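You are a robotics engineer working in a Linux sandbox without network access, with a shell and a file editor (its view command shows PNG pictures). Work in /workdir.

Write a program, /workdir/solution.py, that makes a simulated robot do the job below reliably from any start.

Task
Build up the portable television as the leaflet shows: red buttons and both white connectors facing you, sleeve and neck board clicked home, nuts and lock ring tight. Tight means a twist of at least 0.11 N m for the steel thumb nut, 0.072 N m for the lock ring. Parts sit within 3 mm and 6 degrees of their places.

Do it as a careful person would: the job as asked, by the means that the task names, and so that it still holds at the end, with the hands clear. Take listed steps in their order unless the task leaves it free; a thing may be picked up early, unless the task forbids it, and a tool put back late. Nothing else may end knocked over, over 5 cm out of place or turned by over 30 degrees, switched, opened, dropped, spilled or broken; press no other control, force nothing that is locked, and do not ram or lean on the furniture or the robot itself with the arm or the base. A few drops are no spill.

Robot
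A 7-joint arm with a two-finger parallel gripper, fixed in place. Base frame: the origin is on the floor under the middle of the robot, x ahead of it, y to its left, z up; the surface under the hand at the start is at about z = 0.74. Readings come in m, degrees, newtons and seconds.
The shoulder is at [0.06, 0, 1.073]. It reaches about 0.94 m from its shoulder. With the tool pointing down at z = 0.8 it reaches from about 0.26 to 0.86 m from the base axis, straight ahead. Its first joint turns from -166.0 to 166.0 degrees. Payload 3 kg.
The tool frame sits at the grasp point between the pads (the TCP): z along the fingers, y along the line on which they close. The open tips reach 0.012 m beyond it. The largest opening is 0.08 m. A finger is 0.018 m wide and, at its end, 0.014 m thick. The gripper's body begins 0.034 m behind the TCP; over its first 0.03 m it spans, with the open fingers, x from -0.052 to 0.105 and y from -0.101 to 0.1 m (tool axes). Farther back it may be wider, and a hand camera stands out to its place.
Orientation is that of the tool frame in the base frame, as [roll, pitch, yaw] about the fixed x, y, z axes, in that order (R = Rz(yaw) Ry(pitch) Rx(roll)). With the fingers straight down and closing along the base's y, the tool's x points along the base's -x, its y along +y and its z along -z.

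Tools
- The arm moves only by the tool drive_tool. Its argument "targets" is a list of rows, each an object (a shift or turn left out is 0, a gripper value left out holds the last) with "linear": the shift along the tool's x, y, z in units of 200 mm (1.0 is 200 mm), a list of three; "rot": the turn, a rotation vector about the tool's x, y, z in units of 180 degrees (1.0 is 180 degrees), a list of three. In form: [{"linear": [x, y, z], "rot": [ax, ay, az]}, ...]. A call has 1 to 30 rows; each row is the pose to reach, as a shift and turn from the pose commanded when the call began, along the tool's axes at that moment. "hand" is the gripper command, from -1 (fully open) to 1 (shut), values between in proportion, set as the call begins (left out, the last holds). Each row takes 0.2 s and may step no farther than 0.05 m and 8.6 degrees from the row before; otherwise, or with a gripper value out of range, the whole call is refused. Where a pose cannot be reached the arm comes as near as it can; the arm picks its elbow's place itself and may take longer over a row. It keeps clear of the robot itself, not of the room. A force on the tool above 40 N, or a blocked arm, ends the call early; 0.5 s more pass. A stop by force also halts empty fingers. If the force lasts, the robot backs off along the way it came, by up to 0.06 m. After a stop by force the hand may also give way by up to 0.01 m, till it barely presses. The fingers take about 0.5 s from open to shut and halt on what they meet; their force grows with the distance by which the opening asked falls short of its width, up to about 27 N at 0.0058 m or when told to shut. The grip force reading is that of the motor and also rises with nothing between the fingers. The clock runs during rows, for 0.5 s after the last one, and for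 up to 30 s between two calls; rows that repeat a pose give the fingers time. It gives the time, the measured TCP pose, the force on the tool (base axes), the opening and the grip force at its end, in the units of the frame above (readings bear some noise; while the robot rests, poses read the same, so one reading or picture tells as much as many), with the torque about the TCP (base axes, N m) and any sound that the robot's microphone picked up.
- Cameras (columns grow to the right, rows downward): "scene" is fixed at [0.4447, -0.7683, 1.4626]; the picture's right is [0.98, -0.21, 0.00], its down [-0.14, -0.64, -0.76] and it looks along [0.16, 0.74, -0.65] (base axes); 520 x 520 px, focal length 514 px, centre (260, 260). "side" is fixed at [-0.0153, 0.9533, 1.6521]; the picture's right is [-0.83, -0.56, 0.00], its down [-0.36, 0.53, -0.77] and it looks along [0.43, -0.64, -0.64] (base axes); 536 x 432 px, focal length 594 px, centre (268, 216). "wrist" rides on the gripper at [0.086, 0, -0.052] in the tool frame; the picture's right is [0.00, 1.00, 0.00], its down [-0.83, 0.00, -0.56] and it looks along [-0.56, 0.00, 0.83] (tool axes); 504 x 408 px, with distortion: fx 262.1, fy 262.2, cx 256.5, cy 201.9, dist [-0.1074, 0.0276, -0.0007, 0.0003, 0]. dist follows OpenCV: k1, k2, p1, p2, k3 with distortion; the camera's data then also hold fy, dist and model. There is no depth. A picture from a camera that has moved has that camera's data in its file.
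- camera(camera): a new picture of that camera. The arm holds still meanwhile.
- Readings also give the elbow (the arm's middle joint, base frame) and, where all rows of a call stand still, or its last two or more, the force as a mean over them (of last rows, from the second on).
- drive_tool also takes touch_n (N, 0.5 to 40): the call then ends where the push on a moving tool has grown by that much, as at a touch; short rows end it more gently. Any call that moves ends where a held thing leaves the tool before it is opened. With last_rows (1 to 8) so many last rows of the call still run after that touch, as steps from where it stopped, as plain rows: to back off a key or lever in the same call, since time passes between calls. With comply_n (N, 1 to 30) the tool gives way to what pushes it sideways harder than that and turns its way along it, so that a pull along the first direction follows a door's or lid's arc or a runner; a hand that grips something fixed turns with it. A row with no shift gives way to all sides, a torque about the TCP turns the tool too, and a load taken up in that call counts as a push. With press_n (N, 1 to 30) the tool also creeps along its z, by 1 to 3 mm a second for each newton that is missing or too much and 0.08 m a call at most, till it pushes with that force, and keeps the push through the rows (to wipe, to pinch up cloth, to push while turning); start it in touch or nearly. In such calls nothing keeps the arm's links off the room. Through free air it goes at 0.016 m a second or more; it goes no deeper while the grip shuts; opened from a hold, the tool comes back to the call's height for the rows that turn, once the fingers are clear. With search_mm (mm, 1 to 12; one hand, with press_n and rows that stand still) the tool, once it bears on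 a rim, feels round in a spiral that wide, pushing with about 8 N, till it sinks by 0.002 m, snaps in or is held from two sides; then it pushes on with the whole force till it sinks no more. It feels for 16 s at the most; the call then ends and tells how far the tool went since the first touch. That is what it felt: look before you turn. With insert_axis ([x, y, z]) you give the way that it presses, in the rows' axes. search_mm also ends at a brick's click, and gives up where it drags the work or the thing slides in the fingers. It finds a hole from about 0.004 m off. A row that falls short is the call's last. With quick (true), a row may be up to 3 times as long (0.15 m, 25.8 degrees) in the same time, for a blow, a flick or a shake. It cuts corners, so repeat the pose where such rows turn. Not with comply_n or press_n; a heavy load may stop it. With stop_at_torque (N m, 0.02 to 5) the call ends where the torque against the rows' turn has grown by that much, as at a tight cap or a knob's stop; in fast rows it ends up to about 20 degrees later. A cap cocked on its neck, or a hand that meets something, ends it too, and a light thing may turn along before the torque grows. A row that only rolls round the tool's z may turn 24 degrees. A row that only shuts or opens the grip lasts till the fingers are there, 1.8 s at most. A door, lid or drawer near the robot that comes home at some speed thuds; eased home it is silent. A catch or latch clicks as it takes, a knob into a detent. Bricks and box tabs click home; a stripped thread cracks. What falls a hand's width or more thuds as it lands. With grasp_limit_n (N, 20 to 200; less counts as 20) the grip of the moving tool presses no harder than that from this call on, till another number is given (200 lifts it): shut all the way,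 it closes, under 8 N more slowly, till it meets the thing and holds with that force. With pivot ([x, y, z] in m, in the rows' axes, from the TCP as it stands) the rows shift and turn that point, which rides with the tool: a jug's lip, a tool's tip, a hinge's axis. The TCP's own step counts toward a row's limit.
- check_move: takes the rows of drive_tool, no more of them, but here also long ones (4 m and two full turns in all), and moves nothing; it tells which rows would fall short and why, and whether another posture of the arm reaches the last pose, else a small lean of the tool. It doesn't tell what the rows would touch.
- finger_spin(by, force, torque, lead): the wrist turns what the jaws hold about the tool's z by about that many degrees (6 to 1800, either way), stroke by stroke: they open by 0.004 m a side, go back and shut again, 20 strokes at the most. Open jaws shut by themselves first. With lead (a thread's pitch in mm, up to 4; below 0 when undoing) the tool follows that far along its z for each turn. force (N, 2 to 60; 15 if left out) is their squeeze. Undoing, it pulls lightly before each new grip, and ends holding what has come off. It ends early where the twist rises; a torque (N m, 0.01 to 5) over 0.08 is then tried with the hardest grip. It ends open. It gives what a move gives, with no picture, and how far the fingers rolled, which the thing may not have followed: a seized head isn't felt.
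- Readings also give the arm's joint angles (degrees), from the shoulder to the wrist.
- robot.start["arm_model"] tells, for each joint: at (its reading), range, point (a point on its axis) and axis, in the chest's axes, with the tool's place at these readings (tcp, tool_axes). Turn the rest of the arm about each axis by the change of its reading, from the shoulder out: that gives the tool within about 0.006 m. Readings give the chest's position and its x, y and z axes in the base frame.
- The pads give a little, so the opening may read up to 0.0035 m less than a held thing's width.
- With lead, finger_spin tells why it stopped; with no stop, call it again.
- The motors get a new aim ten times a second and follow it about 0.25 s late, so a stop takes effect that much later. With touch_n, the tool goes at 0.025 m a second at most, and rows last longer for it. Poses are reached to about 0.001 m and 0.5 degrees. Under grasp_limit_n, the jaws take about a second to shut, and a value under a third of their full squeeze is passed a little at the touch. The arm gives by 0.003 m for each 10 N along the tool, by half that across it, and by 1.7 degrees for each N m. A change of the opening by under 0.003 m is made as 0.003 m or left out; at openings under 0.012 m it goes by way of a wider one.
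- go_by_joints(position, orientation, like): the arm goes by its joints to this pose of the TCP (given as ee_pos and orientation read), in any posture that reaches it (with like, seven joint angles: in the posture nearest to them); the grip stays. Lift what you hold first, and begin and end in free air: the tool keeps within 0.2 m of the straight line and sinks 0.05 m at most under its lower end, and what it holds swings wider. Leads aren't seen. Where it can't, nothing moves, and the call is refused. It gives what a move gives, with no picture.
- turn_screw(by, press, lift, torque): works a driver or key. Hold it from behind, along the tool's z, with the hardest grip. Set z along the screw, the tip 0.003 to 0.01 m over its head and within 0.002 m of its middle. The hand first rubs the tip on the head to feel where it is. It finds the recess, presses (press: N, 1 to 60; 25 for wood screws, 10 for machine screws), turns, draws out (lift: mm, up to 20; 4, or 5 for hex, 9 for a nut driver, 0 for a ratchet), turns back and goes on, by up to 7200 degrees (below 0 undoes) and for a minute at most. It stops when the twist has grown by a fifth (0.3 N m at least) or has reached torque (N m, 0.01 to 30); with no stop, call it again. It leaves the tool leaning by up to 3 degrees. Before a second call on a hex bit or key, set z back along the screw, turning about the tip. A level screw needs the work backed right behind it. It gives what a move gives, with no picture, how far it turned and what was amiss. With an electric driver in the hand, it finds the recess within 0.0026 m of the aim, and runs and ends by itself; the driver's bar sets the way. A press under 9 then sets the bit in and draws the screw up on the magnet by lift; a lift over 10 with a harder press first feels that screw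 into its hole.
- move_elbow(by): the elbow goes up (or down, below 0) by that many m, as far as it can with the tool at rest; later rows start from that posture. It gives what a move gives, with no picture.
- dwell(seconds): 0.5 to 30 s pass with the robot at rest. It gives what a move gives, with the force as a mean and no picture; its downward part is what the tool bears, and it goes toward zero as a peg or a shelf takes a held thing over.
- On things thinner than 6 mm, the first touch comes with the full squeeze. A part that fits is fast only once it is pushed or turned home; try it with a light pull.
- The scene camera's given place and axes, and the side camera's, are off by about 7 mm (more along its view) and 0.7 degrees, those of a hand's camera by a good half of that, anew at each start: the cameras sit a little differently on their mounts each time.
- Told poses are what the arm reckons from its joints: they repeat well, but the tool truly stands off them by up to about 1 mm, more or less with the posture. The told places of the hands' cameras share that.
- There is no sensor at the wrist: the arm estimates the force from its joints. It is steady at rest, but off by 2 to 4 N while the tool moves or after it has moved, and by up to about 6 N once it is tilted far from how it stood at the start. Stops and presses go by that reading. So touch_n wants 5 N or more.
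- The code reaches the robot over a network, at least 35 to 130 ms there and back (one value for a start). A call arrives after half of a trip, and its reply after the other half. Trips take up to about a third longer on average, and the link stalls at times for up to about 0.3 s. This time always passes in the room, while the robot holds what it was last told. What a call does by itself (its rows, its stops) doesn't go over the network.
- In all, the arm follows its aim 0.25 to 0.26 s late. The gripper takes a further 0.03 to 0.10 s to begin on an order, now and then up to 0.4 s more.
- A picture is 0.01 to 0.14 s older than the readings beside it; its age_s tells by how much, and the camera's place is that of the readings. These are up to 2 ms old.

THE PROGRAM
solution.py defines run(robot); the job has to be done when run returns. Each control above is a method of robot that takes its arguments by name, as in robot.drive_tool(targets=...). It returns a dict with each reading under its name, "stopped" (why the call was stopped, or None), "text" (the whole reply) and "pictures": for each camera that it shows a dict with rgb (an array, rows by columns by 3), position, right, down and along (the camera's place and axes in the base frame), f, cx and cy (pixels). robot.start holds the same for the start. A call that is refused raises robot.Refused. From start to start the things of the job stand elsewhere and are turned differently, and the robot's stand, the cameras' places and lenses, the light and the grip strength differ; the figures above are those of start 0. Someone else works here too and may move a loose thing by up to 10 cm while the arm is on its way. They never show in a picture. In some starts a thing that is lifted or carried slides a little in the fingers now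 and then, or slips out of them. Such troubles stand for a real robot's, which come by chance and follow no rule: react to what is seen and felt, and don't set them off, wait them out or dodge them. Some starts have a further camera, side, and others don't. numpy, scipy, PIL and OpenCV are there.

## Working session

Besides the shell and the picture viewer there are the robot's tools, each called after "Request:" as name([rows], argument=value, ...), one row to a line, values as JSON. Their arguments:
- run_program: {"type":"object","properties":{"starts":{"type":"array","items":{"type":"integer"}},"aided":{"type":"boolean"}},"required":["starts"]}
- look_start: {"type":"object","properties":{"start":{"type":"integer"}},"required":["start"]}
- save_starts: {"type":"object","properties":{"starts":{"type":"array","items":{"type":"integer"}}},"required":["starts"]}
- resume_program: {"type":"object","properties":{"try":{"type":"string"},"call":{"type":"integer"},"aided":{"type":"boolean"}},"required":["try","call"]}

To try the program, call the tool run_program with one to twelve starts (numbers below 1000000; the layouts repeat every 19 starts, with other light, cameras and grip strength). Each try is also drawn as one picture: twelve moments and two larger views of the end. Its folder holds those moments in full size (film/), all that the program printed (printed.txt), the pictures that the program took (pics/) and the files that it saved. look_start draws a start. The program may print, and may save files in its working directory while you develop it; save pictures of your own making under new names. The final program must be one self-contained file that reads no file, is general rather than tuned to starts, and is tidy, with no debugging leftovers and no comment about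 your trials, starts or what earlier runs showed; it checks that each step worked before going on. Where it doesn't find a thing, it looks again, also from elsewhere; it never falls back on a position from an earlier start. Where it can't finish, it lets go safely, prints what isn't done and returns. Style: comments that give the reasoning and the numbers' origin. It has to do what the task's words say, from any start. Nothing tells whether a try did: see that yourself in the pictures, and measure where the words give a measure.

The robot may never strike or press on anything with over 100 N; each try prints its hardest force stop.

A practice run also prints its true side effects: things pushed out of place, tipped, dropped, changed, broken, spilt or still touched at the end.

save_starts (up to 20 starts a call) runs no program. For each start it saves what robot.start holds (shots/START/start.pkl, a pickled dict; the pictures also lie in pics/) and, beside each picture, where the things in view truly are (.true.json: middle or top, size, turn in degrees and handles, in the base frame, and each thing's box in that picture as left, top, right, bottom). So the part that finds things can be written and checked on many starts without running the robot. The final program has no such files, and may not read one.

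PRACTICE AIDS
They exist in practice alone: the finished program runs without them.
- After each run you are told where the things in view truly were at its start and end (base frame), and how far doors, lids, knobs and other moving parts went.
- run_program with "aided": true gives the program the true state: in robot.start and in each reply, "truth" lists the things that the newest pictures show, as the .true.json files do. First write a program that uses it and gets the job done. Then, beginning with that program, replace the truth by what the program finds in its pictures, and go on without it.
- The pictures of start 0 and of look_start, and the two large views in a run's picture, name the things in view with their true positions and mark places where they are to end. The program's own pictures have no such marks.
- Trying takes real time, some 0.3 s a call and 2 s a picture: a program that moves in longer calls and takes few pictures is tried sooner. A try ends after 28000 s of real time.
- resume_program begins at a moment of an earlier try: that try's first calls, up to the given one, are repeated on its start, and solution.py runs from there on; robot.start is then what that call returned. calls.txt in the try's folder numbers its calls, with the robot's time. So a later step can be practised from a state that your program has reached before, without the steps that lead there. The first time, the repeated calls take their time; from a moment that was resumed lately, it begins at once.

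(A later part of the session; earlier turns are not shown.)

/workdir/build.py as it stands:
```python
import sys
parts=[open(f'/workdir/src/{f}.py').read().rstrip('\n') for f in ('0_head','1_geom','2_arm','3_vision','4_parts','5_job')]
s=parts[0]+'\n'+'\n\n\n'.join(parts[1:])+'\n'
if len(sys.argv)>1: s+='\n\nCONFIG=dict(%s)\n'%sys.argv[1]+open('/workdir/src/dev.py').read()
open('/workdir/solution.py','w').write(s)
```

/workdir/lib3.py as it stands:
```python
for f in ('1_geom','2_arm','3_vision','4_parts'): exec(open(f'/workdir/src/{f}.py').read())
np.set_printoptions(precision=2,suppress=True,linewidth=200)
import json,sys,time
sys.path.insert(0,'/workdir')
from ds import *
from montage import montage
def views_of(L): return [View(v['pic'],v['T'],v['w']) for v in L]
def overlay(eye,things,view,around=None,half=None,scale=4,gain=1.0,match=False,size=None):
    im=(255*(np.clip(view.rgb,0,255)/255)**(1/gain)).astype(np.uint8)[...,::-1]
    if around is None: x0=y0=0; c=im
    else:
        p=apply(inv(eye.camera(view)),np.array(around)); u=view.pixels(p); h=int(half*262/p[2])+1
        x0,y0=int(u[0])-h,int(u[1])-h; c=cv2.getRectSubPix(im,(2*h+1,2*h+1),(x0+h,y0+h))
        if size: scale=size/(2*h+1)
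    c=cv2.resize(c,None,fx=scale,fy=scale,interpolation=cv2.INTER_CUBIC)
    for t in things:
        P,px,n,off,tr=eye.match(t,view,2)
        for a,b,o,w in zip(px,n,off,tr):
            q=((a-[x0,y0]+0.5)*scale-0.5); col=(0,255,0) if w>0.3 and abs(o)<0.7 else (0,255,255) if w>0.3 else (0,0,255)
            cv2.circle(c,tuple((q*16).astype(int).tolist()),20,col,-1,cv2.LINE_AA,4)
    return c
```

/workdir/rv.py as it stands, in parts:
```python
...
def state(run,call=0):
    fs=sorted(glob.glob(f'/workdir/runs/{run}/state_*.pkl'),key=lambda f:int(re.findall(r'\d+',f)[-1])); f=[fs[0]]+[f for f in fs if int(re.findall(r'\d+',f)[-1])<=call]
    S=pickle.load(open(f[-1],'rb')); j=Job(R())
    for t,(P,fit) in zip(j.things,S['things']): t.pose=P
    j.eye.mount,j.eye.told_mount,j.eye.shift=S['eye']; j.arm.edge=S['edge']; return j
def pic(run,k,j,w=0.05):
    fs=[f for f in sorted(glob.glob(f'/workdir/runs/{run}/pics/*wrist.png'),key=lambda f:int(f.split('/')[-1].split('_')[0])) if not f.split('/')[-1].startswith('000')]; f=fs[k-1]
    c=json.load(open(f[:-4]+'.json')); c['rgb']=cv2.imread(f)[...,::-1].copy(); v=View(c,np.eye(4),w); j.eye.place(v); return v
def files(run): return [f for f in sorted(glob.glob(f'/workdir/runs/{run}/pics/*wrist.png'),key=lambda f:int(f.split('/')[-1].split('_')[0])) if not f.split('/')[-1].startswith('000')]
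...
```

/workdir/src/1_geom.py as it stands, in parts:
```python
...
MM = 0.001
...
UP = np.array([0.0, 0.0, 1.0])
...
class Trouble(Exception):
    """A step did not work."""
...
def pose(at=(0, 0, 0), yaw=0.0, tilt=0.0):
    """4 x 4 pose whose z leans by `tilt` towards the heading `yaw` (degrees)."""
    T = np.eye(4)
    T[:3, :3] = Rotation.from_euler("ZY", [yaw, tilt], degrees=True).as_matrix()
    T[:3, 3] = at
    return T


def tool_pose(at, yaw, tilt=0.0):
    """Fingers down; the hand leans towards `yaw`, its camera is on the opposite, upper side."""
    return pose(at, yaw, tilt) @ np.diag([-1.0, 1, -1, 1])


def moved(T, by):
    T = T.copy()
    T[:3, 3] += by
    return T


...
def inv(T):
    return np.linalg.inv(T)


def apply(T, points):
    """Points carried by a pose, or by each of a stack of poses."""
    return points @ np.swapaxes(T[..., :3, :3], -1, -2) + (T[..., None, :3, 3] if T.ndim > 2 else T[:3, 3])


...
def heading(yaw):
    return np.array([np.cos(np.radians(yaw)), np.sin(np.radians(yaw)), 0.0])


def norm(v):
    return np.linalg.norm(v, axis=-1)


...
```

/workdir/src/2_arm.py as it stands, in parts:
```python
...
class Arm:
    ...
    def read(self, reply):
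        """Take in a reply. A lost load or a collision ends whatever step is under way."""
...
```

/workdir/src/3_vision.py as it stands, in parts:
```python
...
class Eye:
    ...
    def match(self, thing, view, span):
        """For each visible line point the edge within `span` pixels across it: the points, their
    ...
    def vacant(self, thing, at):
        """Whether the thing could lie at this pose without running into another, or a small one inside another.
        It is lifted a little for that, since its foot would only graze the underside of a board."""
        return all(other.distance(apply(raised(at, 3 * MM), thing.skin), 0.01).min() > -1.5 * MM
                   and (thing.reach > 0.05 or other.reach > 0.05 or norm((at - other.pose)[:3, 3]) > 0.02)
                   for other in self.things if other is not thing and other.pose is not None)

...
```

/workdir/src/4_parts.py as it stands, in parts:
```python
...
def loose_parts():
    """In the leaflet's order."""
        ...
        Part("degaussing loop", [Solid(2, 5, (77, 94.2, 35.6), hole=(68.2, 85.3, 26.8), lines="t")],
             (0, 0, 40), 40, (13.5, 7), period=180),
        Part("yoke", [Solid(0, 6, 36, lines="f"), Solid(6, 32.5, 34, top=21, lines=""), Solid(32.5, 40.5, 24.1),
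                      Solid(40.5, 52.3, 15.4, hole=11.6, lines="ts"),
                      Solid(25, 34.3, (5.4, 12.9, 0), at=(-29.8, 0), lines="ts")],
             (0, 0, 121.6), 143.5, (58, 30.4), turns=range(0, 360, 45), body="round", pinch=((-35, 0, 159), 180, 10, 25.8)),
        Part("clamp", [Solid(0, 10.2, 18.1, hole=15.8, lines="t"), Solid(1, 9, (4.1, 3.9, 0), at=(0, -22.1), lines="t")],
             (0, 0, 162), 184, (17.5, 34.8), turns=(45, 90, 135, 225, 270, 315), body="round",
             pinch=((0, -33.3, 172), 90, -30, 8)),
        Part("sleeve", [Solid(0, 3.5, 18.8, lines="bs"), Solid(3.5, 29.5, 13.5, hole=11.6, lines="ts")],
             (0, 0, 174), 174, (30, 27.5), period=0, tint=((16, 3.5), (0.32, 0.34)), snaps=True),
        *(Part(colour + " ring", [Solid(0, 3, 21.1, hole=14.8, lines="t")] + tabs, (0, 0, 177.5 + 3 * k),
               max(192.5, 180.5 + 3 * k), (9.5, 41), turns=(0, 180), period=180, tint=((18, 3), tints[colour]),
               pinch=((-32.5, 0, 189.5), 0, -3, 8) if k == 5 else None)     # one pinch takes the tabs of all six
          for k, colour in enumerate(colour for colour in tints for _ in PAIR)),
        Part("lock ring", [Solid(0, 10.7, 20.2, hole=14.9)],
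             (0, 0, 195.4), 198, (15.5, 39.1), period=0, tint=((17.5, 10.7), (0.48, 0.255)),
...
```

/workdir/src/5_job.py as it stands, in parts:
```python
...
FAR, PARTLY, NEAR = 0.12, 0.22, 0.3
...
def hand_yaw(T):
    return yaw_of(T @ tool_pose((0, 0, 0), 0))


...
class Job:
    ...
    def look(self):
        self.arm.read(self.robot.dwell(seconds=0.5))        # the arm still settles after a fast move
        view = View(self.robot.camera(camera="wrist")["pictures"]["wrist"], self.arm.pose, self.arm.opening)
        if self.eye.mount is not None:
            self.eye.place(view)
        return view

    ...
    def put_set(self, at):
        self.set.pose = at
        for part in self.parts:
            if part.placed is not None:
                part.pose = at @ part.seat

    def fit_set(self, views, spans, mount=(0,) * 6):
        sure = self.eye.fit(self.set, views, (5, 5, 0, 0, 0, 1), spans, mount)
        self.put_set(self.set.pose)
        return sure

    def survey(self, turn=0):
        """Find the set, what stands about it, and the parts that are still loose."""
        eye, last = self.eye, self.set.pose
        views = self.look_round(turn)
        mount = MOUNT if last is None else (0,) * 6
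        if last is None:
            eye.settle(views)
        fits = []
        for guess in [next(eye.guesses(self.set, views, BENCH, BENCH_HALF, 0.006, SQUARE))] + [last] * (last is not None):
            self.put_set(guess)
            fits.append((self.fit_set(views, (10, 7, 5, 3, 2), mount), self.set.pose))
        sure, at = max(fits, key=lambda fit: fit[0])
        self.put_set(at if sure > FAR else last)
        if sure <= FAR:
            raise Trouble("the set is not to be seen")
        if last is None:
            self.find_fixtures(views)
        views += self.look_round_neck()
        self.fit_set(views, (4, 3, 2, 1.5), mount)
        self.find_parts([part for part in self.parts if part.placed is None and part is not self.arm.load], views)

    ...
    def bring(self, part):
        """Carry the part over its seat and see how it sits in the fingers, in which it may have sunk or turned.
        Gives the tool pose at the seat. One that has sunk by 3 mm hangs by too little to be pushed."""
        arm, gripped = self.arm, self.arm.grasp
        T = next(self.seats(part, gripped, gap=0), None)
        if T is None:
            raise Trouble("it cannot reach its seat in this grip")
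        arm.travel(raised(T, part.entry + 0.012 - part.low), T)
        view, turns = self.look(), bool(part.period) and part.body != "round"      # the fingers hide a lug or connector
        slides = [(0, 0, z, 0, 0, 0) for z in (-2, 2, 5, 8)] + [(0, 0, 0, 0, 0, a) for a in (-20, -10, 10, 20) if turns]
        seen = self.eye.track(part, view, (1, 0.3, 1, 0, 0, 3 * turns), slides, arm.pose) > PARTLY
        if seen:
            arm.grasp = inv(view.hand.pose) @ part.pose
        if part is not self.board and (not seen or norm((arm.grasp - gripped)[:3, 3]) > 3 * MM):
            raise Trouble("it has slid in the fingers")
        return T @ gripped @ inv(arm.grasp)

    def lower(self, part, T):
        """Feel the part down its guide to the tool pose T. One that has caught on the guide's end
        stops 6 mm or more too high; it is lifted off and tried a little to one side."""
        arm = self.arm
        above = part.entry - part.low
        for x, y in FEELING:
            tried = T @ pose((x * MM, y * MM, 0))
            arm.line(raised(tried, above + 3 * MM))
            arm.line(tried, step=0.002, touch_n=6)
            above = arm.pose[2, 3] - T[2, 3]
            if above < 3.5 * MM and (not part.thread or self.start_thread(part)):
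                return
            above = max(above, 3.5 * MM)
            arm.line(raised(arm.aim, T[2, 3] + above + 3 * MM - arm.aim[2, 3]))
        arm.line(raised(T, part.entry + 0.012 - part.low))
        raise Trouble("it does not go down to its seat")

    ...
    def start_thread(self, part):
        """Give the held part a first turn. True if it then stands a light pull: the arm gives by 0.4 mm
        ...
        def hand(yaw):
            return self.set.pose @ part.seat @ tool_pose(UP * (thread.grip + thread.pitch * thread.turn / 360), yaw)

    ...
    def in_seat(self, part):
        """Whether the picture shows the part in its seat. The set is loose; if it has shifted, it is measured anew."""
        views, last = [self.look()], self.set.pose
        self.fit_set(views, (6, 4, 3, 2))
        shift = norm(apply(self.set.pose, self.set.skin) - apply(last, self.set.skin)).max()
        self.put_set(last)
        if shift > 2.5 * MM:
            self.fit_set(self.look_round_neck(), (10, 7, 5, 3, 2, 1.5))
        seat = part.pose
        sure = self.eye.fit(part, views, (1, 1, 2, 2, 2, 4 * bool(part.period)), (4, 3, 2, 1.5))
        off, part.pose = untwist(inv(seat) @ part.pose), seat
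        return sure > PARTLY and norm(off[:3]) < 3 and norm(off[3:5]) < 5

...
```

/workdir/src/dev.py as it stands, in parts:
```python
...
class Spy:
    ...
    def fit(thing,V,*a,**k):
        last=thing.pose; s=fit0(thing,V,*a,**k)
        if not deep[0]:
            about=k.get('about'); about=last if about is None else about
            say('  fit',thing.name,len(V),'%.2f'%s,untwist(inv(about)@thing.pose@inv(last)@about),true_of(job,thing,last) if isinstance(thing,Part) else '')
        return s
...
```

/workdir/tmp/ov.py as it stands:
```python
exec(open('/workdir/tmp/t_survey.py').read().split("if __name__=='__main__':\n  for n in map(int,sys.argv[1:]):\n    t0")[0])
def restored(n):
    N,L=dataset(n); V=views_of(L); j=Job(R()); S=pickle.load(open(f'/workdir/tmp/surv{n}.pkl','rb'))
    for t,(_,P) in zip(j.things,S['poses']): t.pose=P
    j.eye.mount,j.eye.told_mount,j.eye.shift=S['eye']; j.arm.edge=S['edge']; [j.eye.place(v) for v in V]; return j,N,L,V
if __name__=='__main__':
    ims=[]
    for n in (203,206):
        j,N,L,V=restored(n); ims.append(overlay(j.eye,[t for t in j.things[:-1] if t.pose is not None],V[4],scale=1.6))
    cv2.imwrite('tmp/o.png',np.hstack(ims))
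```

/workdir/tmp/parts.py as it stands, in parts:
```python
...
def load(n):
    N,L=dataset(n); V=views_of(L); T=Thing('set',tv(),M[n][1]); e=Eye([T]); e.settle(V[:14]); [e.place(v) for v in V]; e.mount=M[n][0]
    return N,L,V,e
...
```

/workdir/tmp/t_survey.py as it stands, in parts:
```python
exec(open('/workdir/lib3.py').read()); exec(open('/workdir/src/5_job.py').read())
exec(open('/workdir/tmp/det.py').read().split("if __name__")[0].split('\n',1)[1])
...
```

Request:
run_program(starts=[1921,1922], aided=true)

```text
start 1921: the program ran to its end; ended at 397 s after 238 calls; force stops 0; side effects: none; picture: runs/050_start1921/film.png
truly, at the start (base frame, m): oval speaker middle [0.934, 0.036, 0.754], turned -17.0 degrees; button board middle [0.711, -0.37, 0.768], turned -90.0 degrees; degaussing loop middle [0.533, 0.208, 0.744], turned -56.0 degrees; deflection yoke middle [0.76, 0.194, 0.766], turned 46.0 degrees; yoke clamp middle [0.786, -0.418, 0.745], turned 41.0 degrees; purity ring middle [0.635, -0.41, 0.761], turned -90.0 degrees; purity ring middle [0.555, -0.34, 0.761], turned -90.0 degrees; four-pole ring middle [0.555, -0.48, 0.761], turned -90.0 degrees; four-pole ring middle [0.635, -0.34, 0.761], turned -90.0 degrees; six-pole ring middle [0.555, -0.41, 0.761], turned -90.0 degrees; six-pole ring middle [0.635, -0.48, 0.761], turned -90.0 degrees; steel thumb nut middle [0.745, 0.112, 0.748], turned -80.0 degrees; steel thumb nut middle [0.785, -0.218, 0.748], turned 165.0 degrees; magnet sleeve middle [0.465, -0.341, 0.755], turned -4.0 degrees; lock ring middle [0.674, -0.54, 0.745], turned 105.0 degrees; neck board middle [0.816, -0.023, 0.751], turned 44.0 degrees
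truly, at the end (base frame, m): oval speaker middle [0.934, 0.036, 0.754], turned -17.0 degrees; button board middle [0.711, -0.37, 0.768], turned -90.0 degrees; degaussing loop middle [0.533, 0.208, 0.744], turned -56.0 degrees; deflection yoke middle [0.626, -0.08, 0.888], turned -91.0 degrees; yoke clamp middle [0.625, -0.083, 0.907], turned -91.0 degrees; purity ring middle [0.635, -0.41, 0.761], turned -90.0 degrees; purity ring middle [0.555, -0.34, 0.761], turned -90.0 degrees; four-pole ring middle [0.555, -0.48, 0.761], turned -90.0 degrees; four-pole ring middle [0.635, -0.34, 0.761], turned -90.0 degrees; six-pole ring middle [0.555, -0.41, 0.761], turned -90.0 degrees; six-pole ring middle [0.635, -0.48, 0.761], turned -90.0 degrees; steel thumb nut middle [0.745, 0.112, 0.748], turned -80.0 degrees; steel thumb nut middle [0.785, -0.218, 0.748], turned 165.0 degrees; magnet sleeve middle [0.465, -0.341, 0.755], turned -4.0 degrees; lock ring middle [0.674, -0.54, 0.745], turned 105.0 degrees; neck board middle [0.816, -0.023, 0.751], turned 44.0 degrees
end 397 s, 32 pictures

start 1922: the program ran to its end; ended at 404 s after 235 calls; force stops 0; side effects: none; picture: runs/050_start1922/film.png
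truly, at the start (base frame, m): oval speaker middle [0.776, 0.258, 0.754], turned 2.0 degrees; button board middle [0.711, -0.17, 0.768], turned -90.0 degrees; degaussing loop middle [0.552, 0.379, 0.744], turned -13.0 degrees; deflection yoke middle [0.887, 0.215, 0.766], turned -38.0 degrees; yoke clamp middle [0.781, -0.04, 0.745], turned -66.0 degrees; purity ring middle [0.635, -0.21, 0.761], turned -90.0 degrees; purity ring middle [0.555, -0.14, 0.761], turned -90.0 degrees; four-pole ring middle [0.555, -0.28, 0.761], turned -90.0 degrees; four-pole ring middle [0.635, -0.14, 0.761], turned -90.0 degrees; six-pole ring middle [0.555, -0.21, 0.761], turned -90.0 degrees; six-pole ring middle [0.635, -0.28, 0.761], turned -90.0 degrees; steel thumb nut middle [0.784, -0.235, 0.748], turned -13.0 degrees; steel thumb nut middle [0.803, 0.161, 0.748], turned 172.0 degrees; magnet sleeve middle [0.629, -0.35, 0.755], turned 52.0 degrees; lock ring middle [0.449, -0.325, 0.745], turned -74.0 degrees; neck board middle [0.792, 0.385, 0.751], turned 80.0 degrees
truly, at the end (base frame, m): oval speaker middle [0.776, 0.258, 0.754], turned 2.0 degrees; button board middle [0.711, -0.17, 0.768], turned -90.0 degrees; degaussing loop middle [0.552, 0.379, 0.744], turned -13.0 degrees; deflection yoke middle [0.626, 0.12, 0.888], turned -90.0 degrees; yoke clamp middle [0.626, 0.116, 0.907], turned -92.0 degrees; purity ring middle [0.635, -0.21, 0.761], turned -90.0 degrees; purity ring middle [0.555, -0.14, 0.761], turned -90.0 degrees; four-pole ring middle [0.555, -0.28, 0.761], turned -90.0 degrees; four-pole ring middle [0.635, -0.14, 0.761], turned -90.0 degrees; six-pole ring middle [0.555, -0.21, 0.761], turned -90.0 degrees; six-pole ring middle [0.635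, -0.28, 0.761], turned -90.0 degrees; steel thumb nut middle [0.784, -0.235, 0.748], turned -13.0 degrees; steel thumb nut middle [0.803, 0.161, 0.748], turned 172.0 degrees; magnet sleeve middle [0.629, -0.35, 0.755], turned 52.0 degrees; lock ring middle [0.449, -0.325, 0.745], turned -74.0 degrees; neck board middle [0.792, 0.385, 0.751], turned 80.0 degrees
end 404 s, 31 pictures
```

```bash
cd /workdir; for f in runs/050*/log.txt; do echo $f; grep -v "track\|find\|fit \|aim\|> square" $f | cut -c1-150 | tail -42; done
```

```text
runs/050_start1921/log.txt
[0 p0 0s]  > survey
[43 p14 54s]  > mount yoke
[51 p15 96s]   < grip w 30.7 F [-1.8  0.4 -1.1] yaw 45 tilt 0 foot [134.9 274.4   0. ]
[60 p16 115s]   < lower w 30.7 F [-0.7  0.1 -2. ] yaw -90 tilt 0 foot [  0.4   0.2 143.2]
[70 p17 133s]    pinch w 25.9 [0.4 0.2 0. ] [[  -7.9   10.6   -0.6  137.2    4.8   22.4 -192.6]]
[76 p18 142s] END yoke true [1.2 0.5 0.4] yaw -2 tilt 0
[76 p18 142s]  > mount clamp
[83 p19 152s]   < grip w 34.4 F [-0.9  0.9 -1.5] yaw -18 tilt 20 foot [ 158.4 -341.     0. ]
[85 p19 154s]  > put_down clamp
[102 p21 179s]   < grip w 35.2 F [-0.4  0.5  0. ] yaw 25 tilt 0 foot [-228.4 -118.2    0. ]
[110 p22 192s]   < lower w 35.2 F [-1.4  0.6  0.6] yaw 90 tilt 0 foot [  0.    0.2 184. ]
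[120 p23 204s]    pinch w 7.4 [0.4 1.  0.9] [[ -19.1   22.2    0.5  113.1   32.9   59.6 -129.2]]
[126 p24 212s] END clamp true [0.2 1.5 0. ] yaw 0 tilt 0
[131 p24 223s]    pinch w 25.9 [-0.2 -0.2 -1. ] [[ -13.8   10.5    5.3  137.2   -1.6   22.5 -180.7]]
[137 p24 231s]    pinch w 25.9 [-0.4  0.2 -1.1] [[ -25.    11.    16.5  137.2  -10.2   22.7 -166.5]]
[143 p25 240s] SKEWED yoke true [1.2 0.5 0.4] yaw -13 tilt 0
[148 p25 252s]    pinch w 26.3 [-1.2  1.8 -0.4] [[  -1.2   10.6   -7.   137.1    7.1   22.5 -194.3]]
[154 p26 261s] END yoke true [1.2 0.5 0.4] yaw -2 tilt 0
[159 p26 271s]    pinch w 7.4 [-0.4 -0.5  1.7] [[ -26.4   20.6    8.2  116.6   33.3   54.8 -124.5]]
[165 p26 279s]    pinch w 7.4 [ 1.  -0.1  1.7] [[ -21.7   18.7    3.6  119.6   37.8   51.6 -121.7]]
[171 p27 286s] SKEWED clamp true [1.1 0.4 0. ] yaw -14 tilt 0
[176 p27 296s]    pinch w 7.4 [-0.8  0.7  1. ] [[ -18.6   22.1    0.   113.2   33.3   59.5 -129.6]]
[182 p28 304s] END clamp true [0.2 1.5 0. ] yaw 0 tilt 0
[187 p28 316s]    pinch w 25.9 [-0.7  0.8 -0.1] [[ -22.5   11.    12.8  136.8    1.8   23.  -199.1]]
[193 p28 324s]    pinch w 26.3 [-3.6  1.6  0.9] [[ -52.9   15.    41.2  135.9  -12.1   24.5 -197.7]]
[199 p29 334s] SKEWED yoke true [ 1.2 -0.5  0.4] yaw 13 tilt 0
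[204 p29 345s]    pinch w 25.9 [-1.1  1.   0.1] [[  -1.4   10.6   -6.9  137.2    6.5   22.6 -193.6]]
[210 p30 354s] END yoke true [1.2 0.5 0.4] yaw -1 tilt 0
[215 p30 364s]    pinch w 7.4 [-0.1  0.5  1.7] [[ -22.9   24.5    4.8  109.3   28.1   63.2 -132.5]]
[221 p30 372s]    pinch w 7.4 [-0.4  0.9  1.1] [[ -23.1   26.6    5.5  105.6   24.5   67.  -136.2]]
[227 p31 380s] SKEWED clamp true [1.3 1.4 0. ] yaw 13 tilt 0
[232 p31 390s]    pinch w 7.4 [-0.4  0.9  1. ] [[ -20.2   22.3    1.6  113.1   32.7   59.4 -129.2]]
[238 p32 397s] END clamp true [0.2 1.5 0. ] yaw -1 tilt 0
runs/050_start1922/log.txt
[0 p0 0s]  > survey
[43 p14 56s]  > mount yoke
[51 p15 98s]   < grip w 29.7 F [-0.3  0.2  0. ] yaw 7 tilt 20 foot [262.5  94.9   0. ]
[53 p15 100s]  > put_down yoke
[57 p15 110s]      * drive_tool ['stopped in row 8: touch'] [400.1 200.8 798.7] [ 0.5 -0.6 -2.9]
[66 p16 120s]   < grip w 30.4 F [ 0.  -0.9 -0.2] yaw 120 tilt 0 foot [-225.3   80.7   -0. ]
[75 p17 142s]   < lower w 30.1 F [-1.3  0.5 -2.2] yaw -90 tilt 0 foot [  0.2   0.4 143.5]
[85 p18 160s]    pinch w 26.0 [-2.2 -2.   1.7] [[  16.9   11.6   -3.9  135.6   -3.6   23.1 -163.6]]
[91 p19 169s] END yoke true [ 1.1 -0.4  0.4] yaw -2 tilt 0
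[91 p19 169s]  > mount clamp
[99 p20 178s]   < grip w 33.8 F [-1.5 -0.6  0.1] yaw -22 tilt 0 foot [ 154.9 -156.5    0. ]
[107 p21 191s]   < lower w 33.8 F [ 0.6  0.7 -0.4] yaw -45 tilt 0 foot [  0.3   0.2 183.7]
[117 p22 206s]    pinch w 7.1 [-1.7 -0.8 -1. ] [[   6.9   17.9   -4.7  121.2   43.6   48.9 -119.4]]
[123 p23 214s] END clamp true [0.1 0.6 0. ] yaw -0 tilt 0
[128 p23 225s]    pinch w 25.8 [-0.1  1.2  0. ] [[   4.3   11.9    8.6  135.   -12.9   24.2 -149.4]]
[134 p23 234s]    pinch w 25.8 [-4.8 -2.2  1.4] [[  15.9   12.1   -2.1  134.2   -9.7   25.2 -144.4]]
[140 p24 243s] SKEWED yoke true [ 1.1 -0.4  0.4] yaw -13 tilt 0
[145 p24 254s]    pinch w 25.8 [-1.4 -0.5  0.3] [[   7.2   11.6    5.4  135.6   -8.4   23.2 -160.2]]
[151 p25 263s] END yoke true [ 0.1 -0.4  0.4] yaw -1 tilt 0
[156 p25 274s]    pinch w 7.1 [-0.7  1.6  0.3] [[  -5.5   16.2    8.9  124.8   42.6   42.5 -113.3]]
[162 p25 283s]    pinch w 7.1 [-1.1  0.9  0.9] [[   2.6   14.7    1.5  127.1   48.4   39.5 -111.6]]
[168 p26 290s] SKEWED clamp true [1.2 0.4 0. ] yaw -15 tilt 0
[173 p26 300s]    pinch w 7.1 [-1.7  0.9 -2. ] [[   7.7   17.8   -5.5  121.3   44.2   48.9 -120. ]]
[179 p27 308s] END clamp true [0.1 0.6 0. ] yaw 1 tilt 0
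[184 p27 320s]    pinch w 26.0 [-1.5  1.  -0.9] [[  10.6   11.4    1.7  136.    -2.9   22.6 -172.7]]
[190 p27 328s]    pinch w 26.2 [-1.8 -0.6 -1.5] [[   2.8   11.5    8.7  135.9   -2.6   22.6 -181.6]]
[196 p28 338s] SKEWED yoke true [ 1.1 -0.4  0.4] yaw 12 tilt 0
[201 p28 350s]    pinch w 25.8 [-1.2  0.  -0.3] [[  15.5   11.5   -2.6  135.7   -4.5   23.  -162.9]]
[207 p29 359s] END yoke true [ 1.1 -0.4  0.4] yaw -0 tilt 0
[212 p29 370s]    pinch w 7.1 [-0.9  1.7  0.3] [[   1.4   19.7    0.3  117.9   38.8   52.8 -122.5]]
[218 p29 378s]    pinch w 7.1 [-0.1  3.  -1.4] [[  -2.7   21.9    4.5  114.2   33.7   56.6 -125.5]]
[224 p30 386s] SKEWED clamp true [ 1.2 -0.6  0. ] yaw 14 tilt 0
[229 p30 396s]    pinch w 7.1 [-0.5  1.6 -1.6] [[   7.3   17.9   -5.1  121.2   43.7   49.1 -119.3]]
[235 p31 404s] END clamp true [ 1.3 -0.4  0. ] yaw -2 tilt 0
```

```bash
cd /workdir
sed -i 's/pinch=((0, -33.3, 172), 90, -30, 8))/pinch=((0, -33.3, 172), 90, -30, 7.5))/' src/4_parts.py
grep -A28 "left the tool" runs/039_start1901/log.txt | grep speaker | cut -c1-200; cat > tmp/t18.py <<'E'
exec(open('/workdir/rv.py').read())
def tool(f,j):
    c=json.load(open(f[:-4]+'.json')); u,_,v=np.linalg.svd(np.array([c[x] for x in ('right','down','along')]).T); T=pose(c['position']); T[:3,:3]=u@v
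    return moved(T,-j.eye.shift)@inv(j.eye.told_mount)
run='047_start100030'; j=state(run); fs=files(run)
for k,f in enumerate(fs,1):
    T=tool(f,j)
    if T[2,3]<1.0 and 14<k<100: print(k,f.split('/')[-1],np.round(T[:3,3]*1000),round(hand_yaw(T)))
print([ (p.name,np.round(p.pose[:2,3]*1000)) for p in j.parts[2:7]], j.set.pose[:2,3])
E
python3 tmp/t18.py
```

```text
[118 p32 186s]   find speaker 14 0.49 [624.6 209.6 740.  167.9] 
[118 p32 186s]  > mount speaker
[123 p33 225s]   track speaker 0.60 [ 0.1 -0.4  0.   0.   0.  -0.1] true [0.5 0.2 0. ] yaw 0 tilt 0
[133 p34 242s]   track speaker 0.54 [-1.  -0.1 -0.   0.  -0.  -0.1] true [ 0.7  1.  -0.2] yaw -0 tilt 0
[139 p35 248s]   fit speaker 1 0.65 [-0.9 -1.   0.5 -0.1  0.  -0.1] true [-1.3 -1.   0.1] yaw -0 tilt 0
15 056_wrist.png [ 715. -269.  838.] 0
16 067_wrist.png [532.  21. 817.] 0
17 074_wrist.png [531.  21. 844.] 1
18 080_wrist.png [859. 166. 816.] 49
19 098_wrist.png [400. 160. 817.] 45
20 109_wrist.png [ 624. -124.  799.] 90
21 116_wrist.png [ 624. -124.  828.] 91
26 137_wrist.png [439. -52. 807.] 45
41 194_wrist.png [ 423. -131.  807.] 30
42 204_wrist.png [ 574. -125.  790.] 121
43 302_wrist.png [ 574. -125.  825.] 100
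44 306_wrist.png [ 780. -362.  806.] 30
45 322_wrist.png [ 400. -200.  807.] 15
60 382_wrist.png [ 441. -182.  807.] 30
61 392_wrist.png [ 673. -125.  789.] 120
76 494_wrist.png [ 401. -157.  807.] 30
77 503_wrist.png [ 673. -124.  789.] 120
78 597_wrist.png [ 674. -125.  825.] 145
79 602_wrist.png [501. 447. 843.] 10
80 615_wrist.png [180. 410. 844.] 75
85 674_wrist.png [755. 383. 848.] 97
87 690_wrist.png [623.  21. 992.] 91
88 694_wrist.png [ 368. -344.  808.] 79
[('thumb nut', array([439., -52.])), ('thumb nut', array([ 788., -358.])), ('degaussing loop', array([516., 357.])), ('yoke', array([756., 382.])), ('clamp', array([ 368., -345.]))] [0.62 0.02]
```

```bash
cd /workdir; cat > tmp/t19.py <<'E'
exec(open('/workdir/rv.py').read())
import collections
def nums(s): return [float(x) for x in re.findall(r'-?\d+\.?\d*',s)]
R_=collections.defaultdict(list); rng=np.random.default_rng(0)
for f in sorted(glob.glob('runs/045*/log.txt')):
    run=f.split('/')[1]; held=False; idx=-1; names=[p.name for p in loose_parts()]
    for l in open(f):
        head,_,b=l.partition('] '); b=b.strip()
        if b.startswith('< grip'): held=True
        if b.startswith('> '): held=False
        m=re.match(r'track ([a-z ]+?) (\d\.\d\d) ',b)
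        if m and held and 'loop' not in b:
            call,k=map(int,nums(head)[:2]); j=state(run,call); S=j.set.pose
            p=next((p for p in j.parts if p.name==m[1] and p.pose is not None and norm((S@p.seat-p.pose)[:3,3])>0.002),None)
            if p is None: continue
            v=pic(run,k,j,p.width); T=v.hand.pose; p.pose=T@inv(tool_pose(UP*p.grip,hand_yaw(inv(S)@T))); row=[]
            for d in (0,0.01,0.05):
                j.set.pose=S0=moved(S,heading(rng.uniform(0,360))*d)
                s=j.eye.fit(j.set,[v],(5,5,0,0,0,1),(6,4,3,2)); row+=[s,norm(apply(j.set.pose,j.set.skin)-apply(S0,j.set.skin)).max()/MM]
            R_[m[1]].append(row)
for k,v in R_.items():
    v=np.array(v); print('%-13s'%k,len(v),'true: sure',v[:,0].min().round(2),np.median(v[:,0]).round(2),'shift',np.sort(v[:,1])[-3:].round(1),'| 1cm sure',np.sort(v[:,2])[-3:],'| 5cm',np.sort(v[:,4])[-3:])
E
python3 tmp/t19.py
```

```text
button board  8 true: sure 0.39 0.42 shift [0.4 0.6 1.3] | 1cm sure [0.14 0.14 0.15] | 5cm [0.09 0.12 0.17]
speaker       8 true: sure 0.27 0.3 shift [2.4 2.4 2.7] | 1cm sure [0.21 0.31 0.34] | 5cm [0.06 0.07 0.09]
thumb nut     16 true: sure 0.23 0.38 shift [2.5 2.6 3.2] | 1cm sure [0.2  0.2  0.29] | 5cm [0.09 0.1  0.18]
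yoke          8 true: sure 0.4 0.44 shift [0.3 0.4 0.7] | 1cm sure [0.17 0.18 0.24] | 5cm [0.06 0.09 0.27]
clamp         8 true: sure 0.35 0.49 shift [0.4 0.4 0.6] | 1cm sure [0.21 0.31 0.37] | 5cm [0.07 0.08 0.09]
sleeve        8 true: sure 0.44 0.45 shift [0.4 0.5 0.5] | 1cm sure [0.23 0.45 0.49] | 5cm [0.08 0.08 0.09]
brown ring    16 true: sure 0.43 0.46 shift [0.5 0.5 0.7] | 1cm sure [0.2  0.21 0.25] | 5cm [0.11 0.13 0.16]
blue ring     16 true: sure 0.42 0.46 shift [0.4 0.4 0.4] | 1cm sure [0.22 0.23 0.25] | 5cm [0.12 0.16 0.16]
white ring    16 true: sure 0.43 0.46 shift [0.5 0.5 0.6] | 1cm sure [0.21 0.22 0.44] | 5cm [0.11 0.12 0.12]
lock ring     7 true: sure 0.39 0.44 shift [0.4 0.4 1. ] | 1cm sure [0.17 0.19 0.25] | 5cm [0.05 0.07 0.08]
neck board    7 true: sure 0.39 0.48 shift [0.4 0.4 0.5] | 1cm sure [0.14 0.19 0.22] | 5cm [0.09 0.11 0.14]
```

```bash
cd /workdir; python3 - <<'E'
p='src/5_job.py'; s=open(p).read()
def rep(a,b):
    global s
    assert s.count(a)==1,(s.count(a),a); s=s.replace(a,b)
rep('''            if above < 3.5 * MM and (not part.thread or self.start_thread(part)):
                return
            above = max(above, 3.5 * MM)
''','''            if above < 5 * MM and (not part.thread or self.start_thread(part)):
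                return
            above = max(above, 5 * MM)
''')
rep('''        stops 6 mm or more too high;''','''        stops 8 mm or more too high;''')
rep('''    def survey(self, turn=0):''','''    def set_shift(self, view):
        """The set is loose. By how much one picture has it off its place; it is not moved on so little evidence."""
        last = self.set.pose
        sure, seen = self.fit_set([view], (6, 4, 3, 2)), self.set.pose
        self.put_set(last)
        if sure < FAR:
            raise Trouble("the set is not where it was")
        return norm(apply(seen, self.set.skin) - apply(last, self.set.skin)).max()

    def survey(self, turn=0):''')
rep('''        """Whether the picture shows the part in its seat. The set is loose; if it has shifted, it is measured anew."""
        views, last = [self.look()], self.set.pose
        self.fit_set(views, (6, 4, 3, 2))
        shift = norm(apply(self.set.pose, self.set.skin) - apply(last, self.set.skin)).max()
        self.put_set(last)
        if shift > 2.5 * MM:
''','''        """Whether the picture shows the part in its seat. If the set seems to have shifted, it is measured anew."""
        views = [self.look()]
        if self.set_shift(views[0]) > 2.5 * MM:
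''')
rep('''        slides = [(0, 0, z, 0, 0, 0) for z in (-2''','''        self.set_shift(view)
        slides = [(0, 0, z, 0, 0, 0) for z in (-2''')
open(p,'w').write(s)
E
python3 tmp/dry.py 190 2>&1 | tail -3; python3 build.py "x=1"
```

```text
190 0 sim 786 cpu 21 thumb (t9 y30 r8) yoke(t10 y89 r50) neck b(t20 y89 r25)
```

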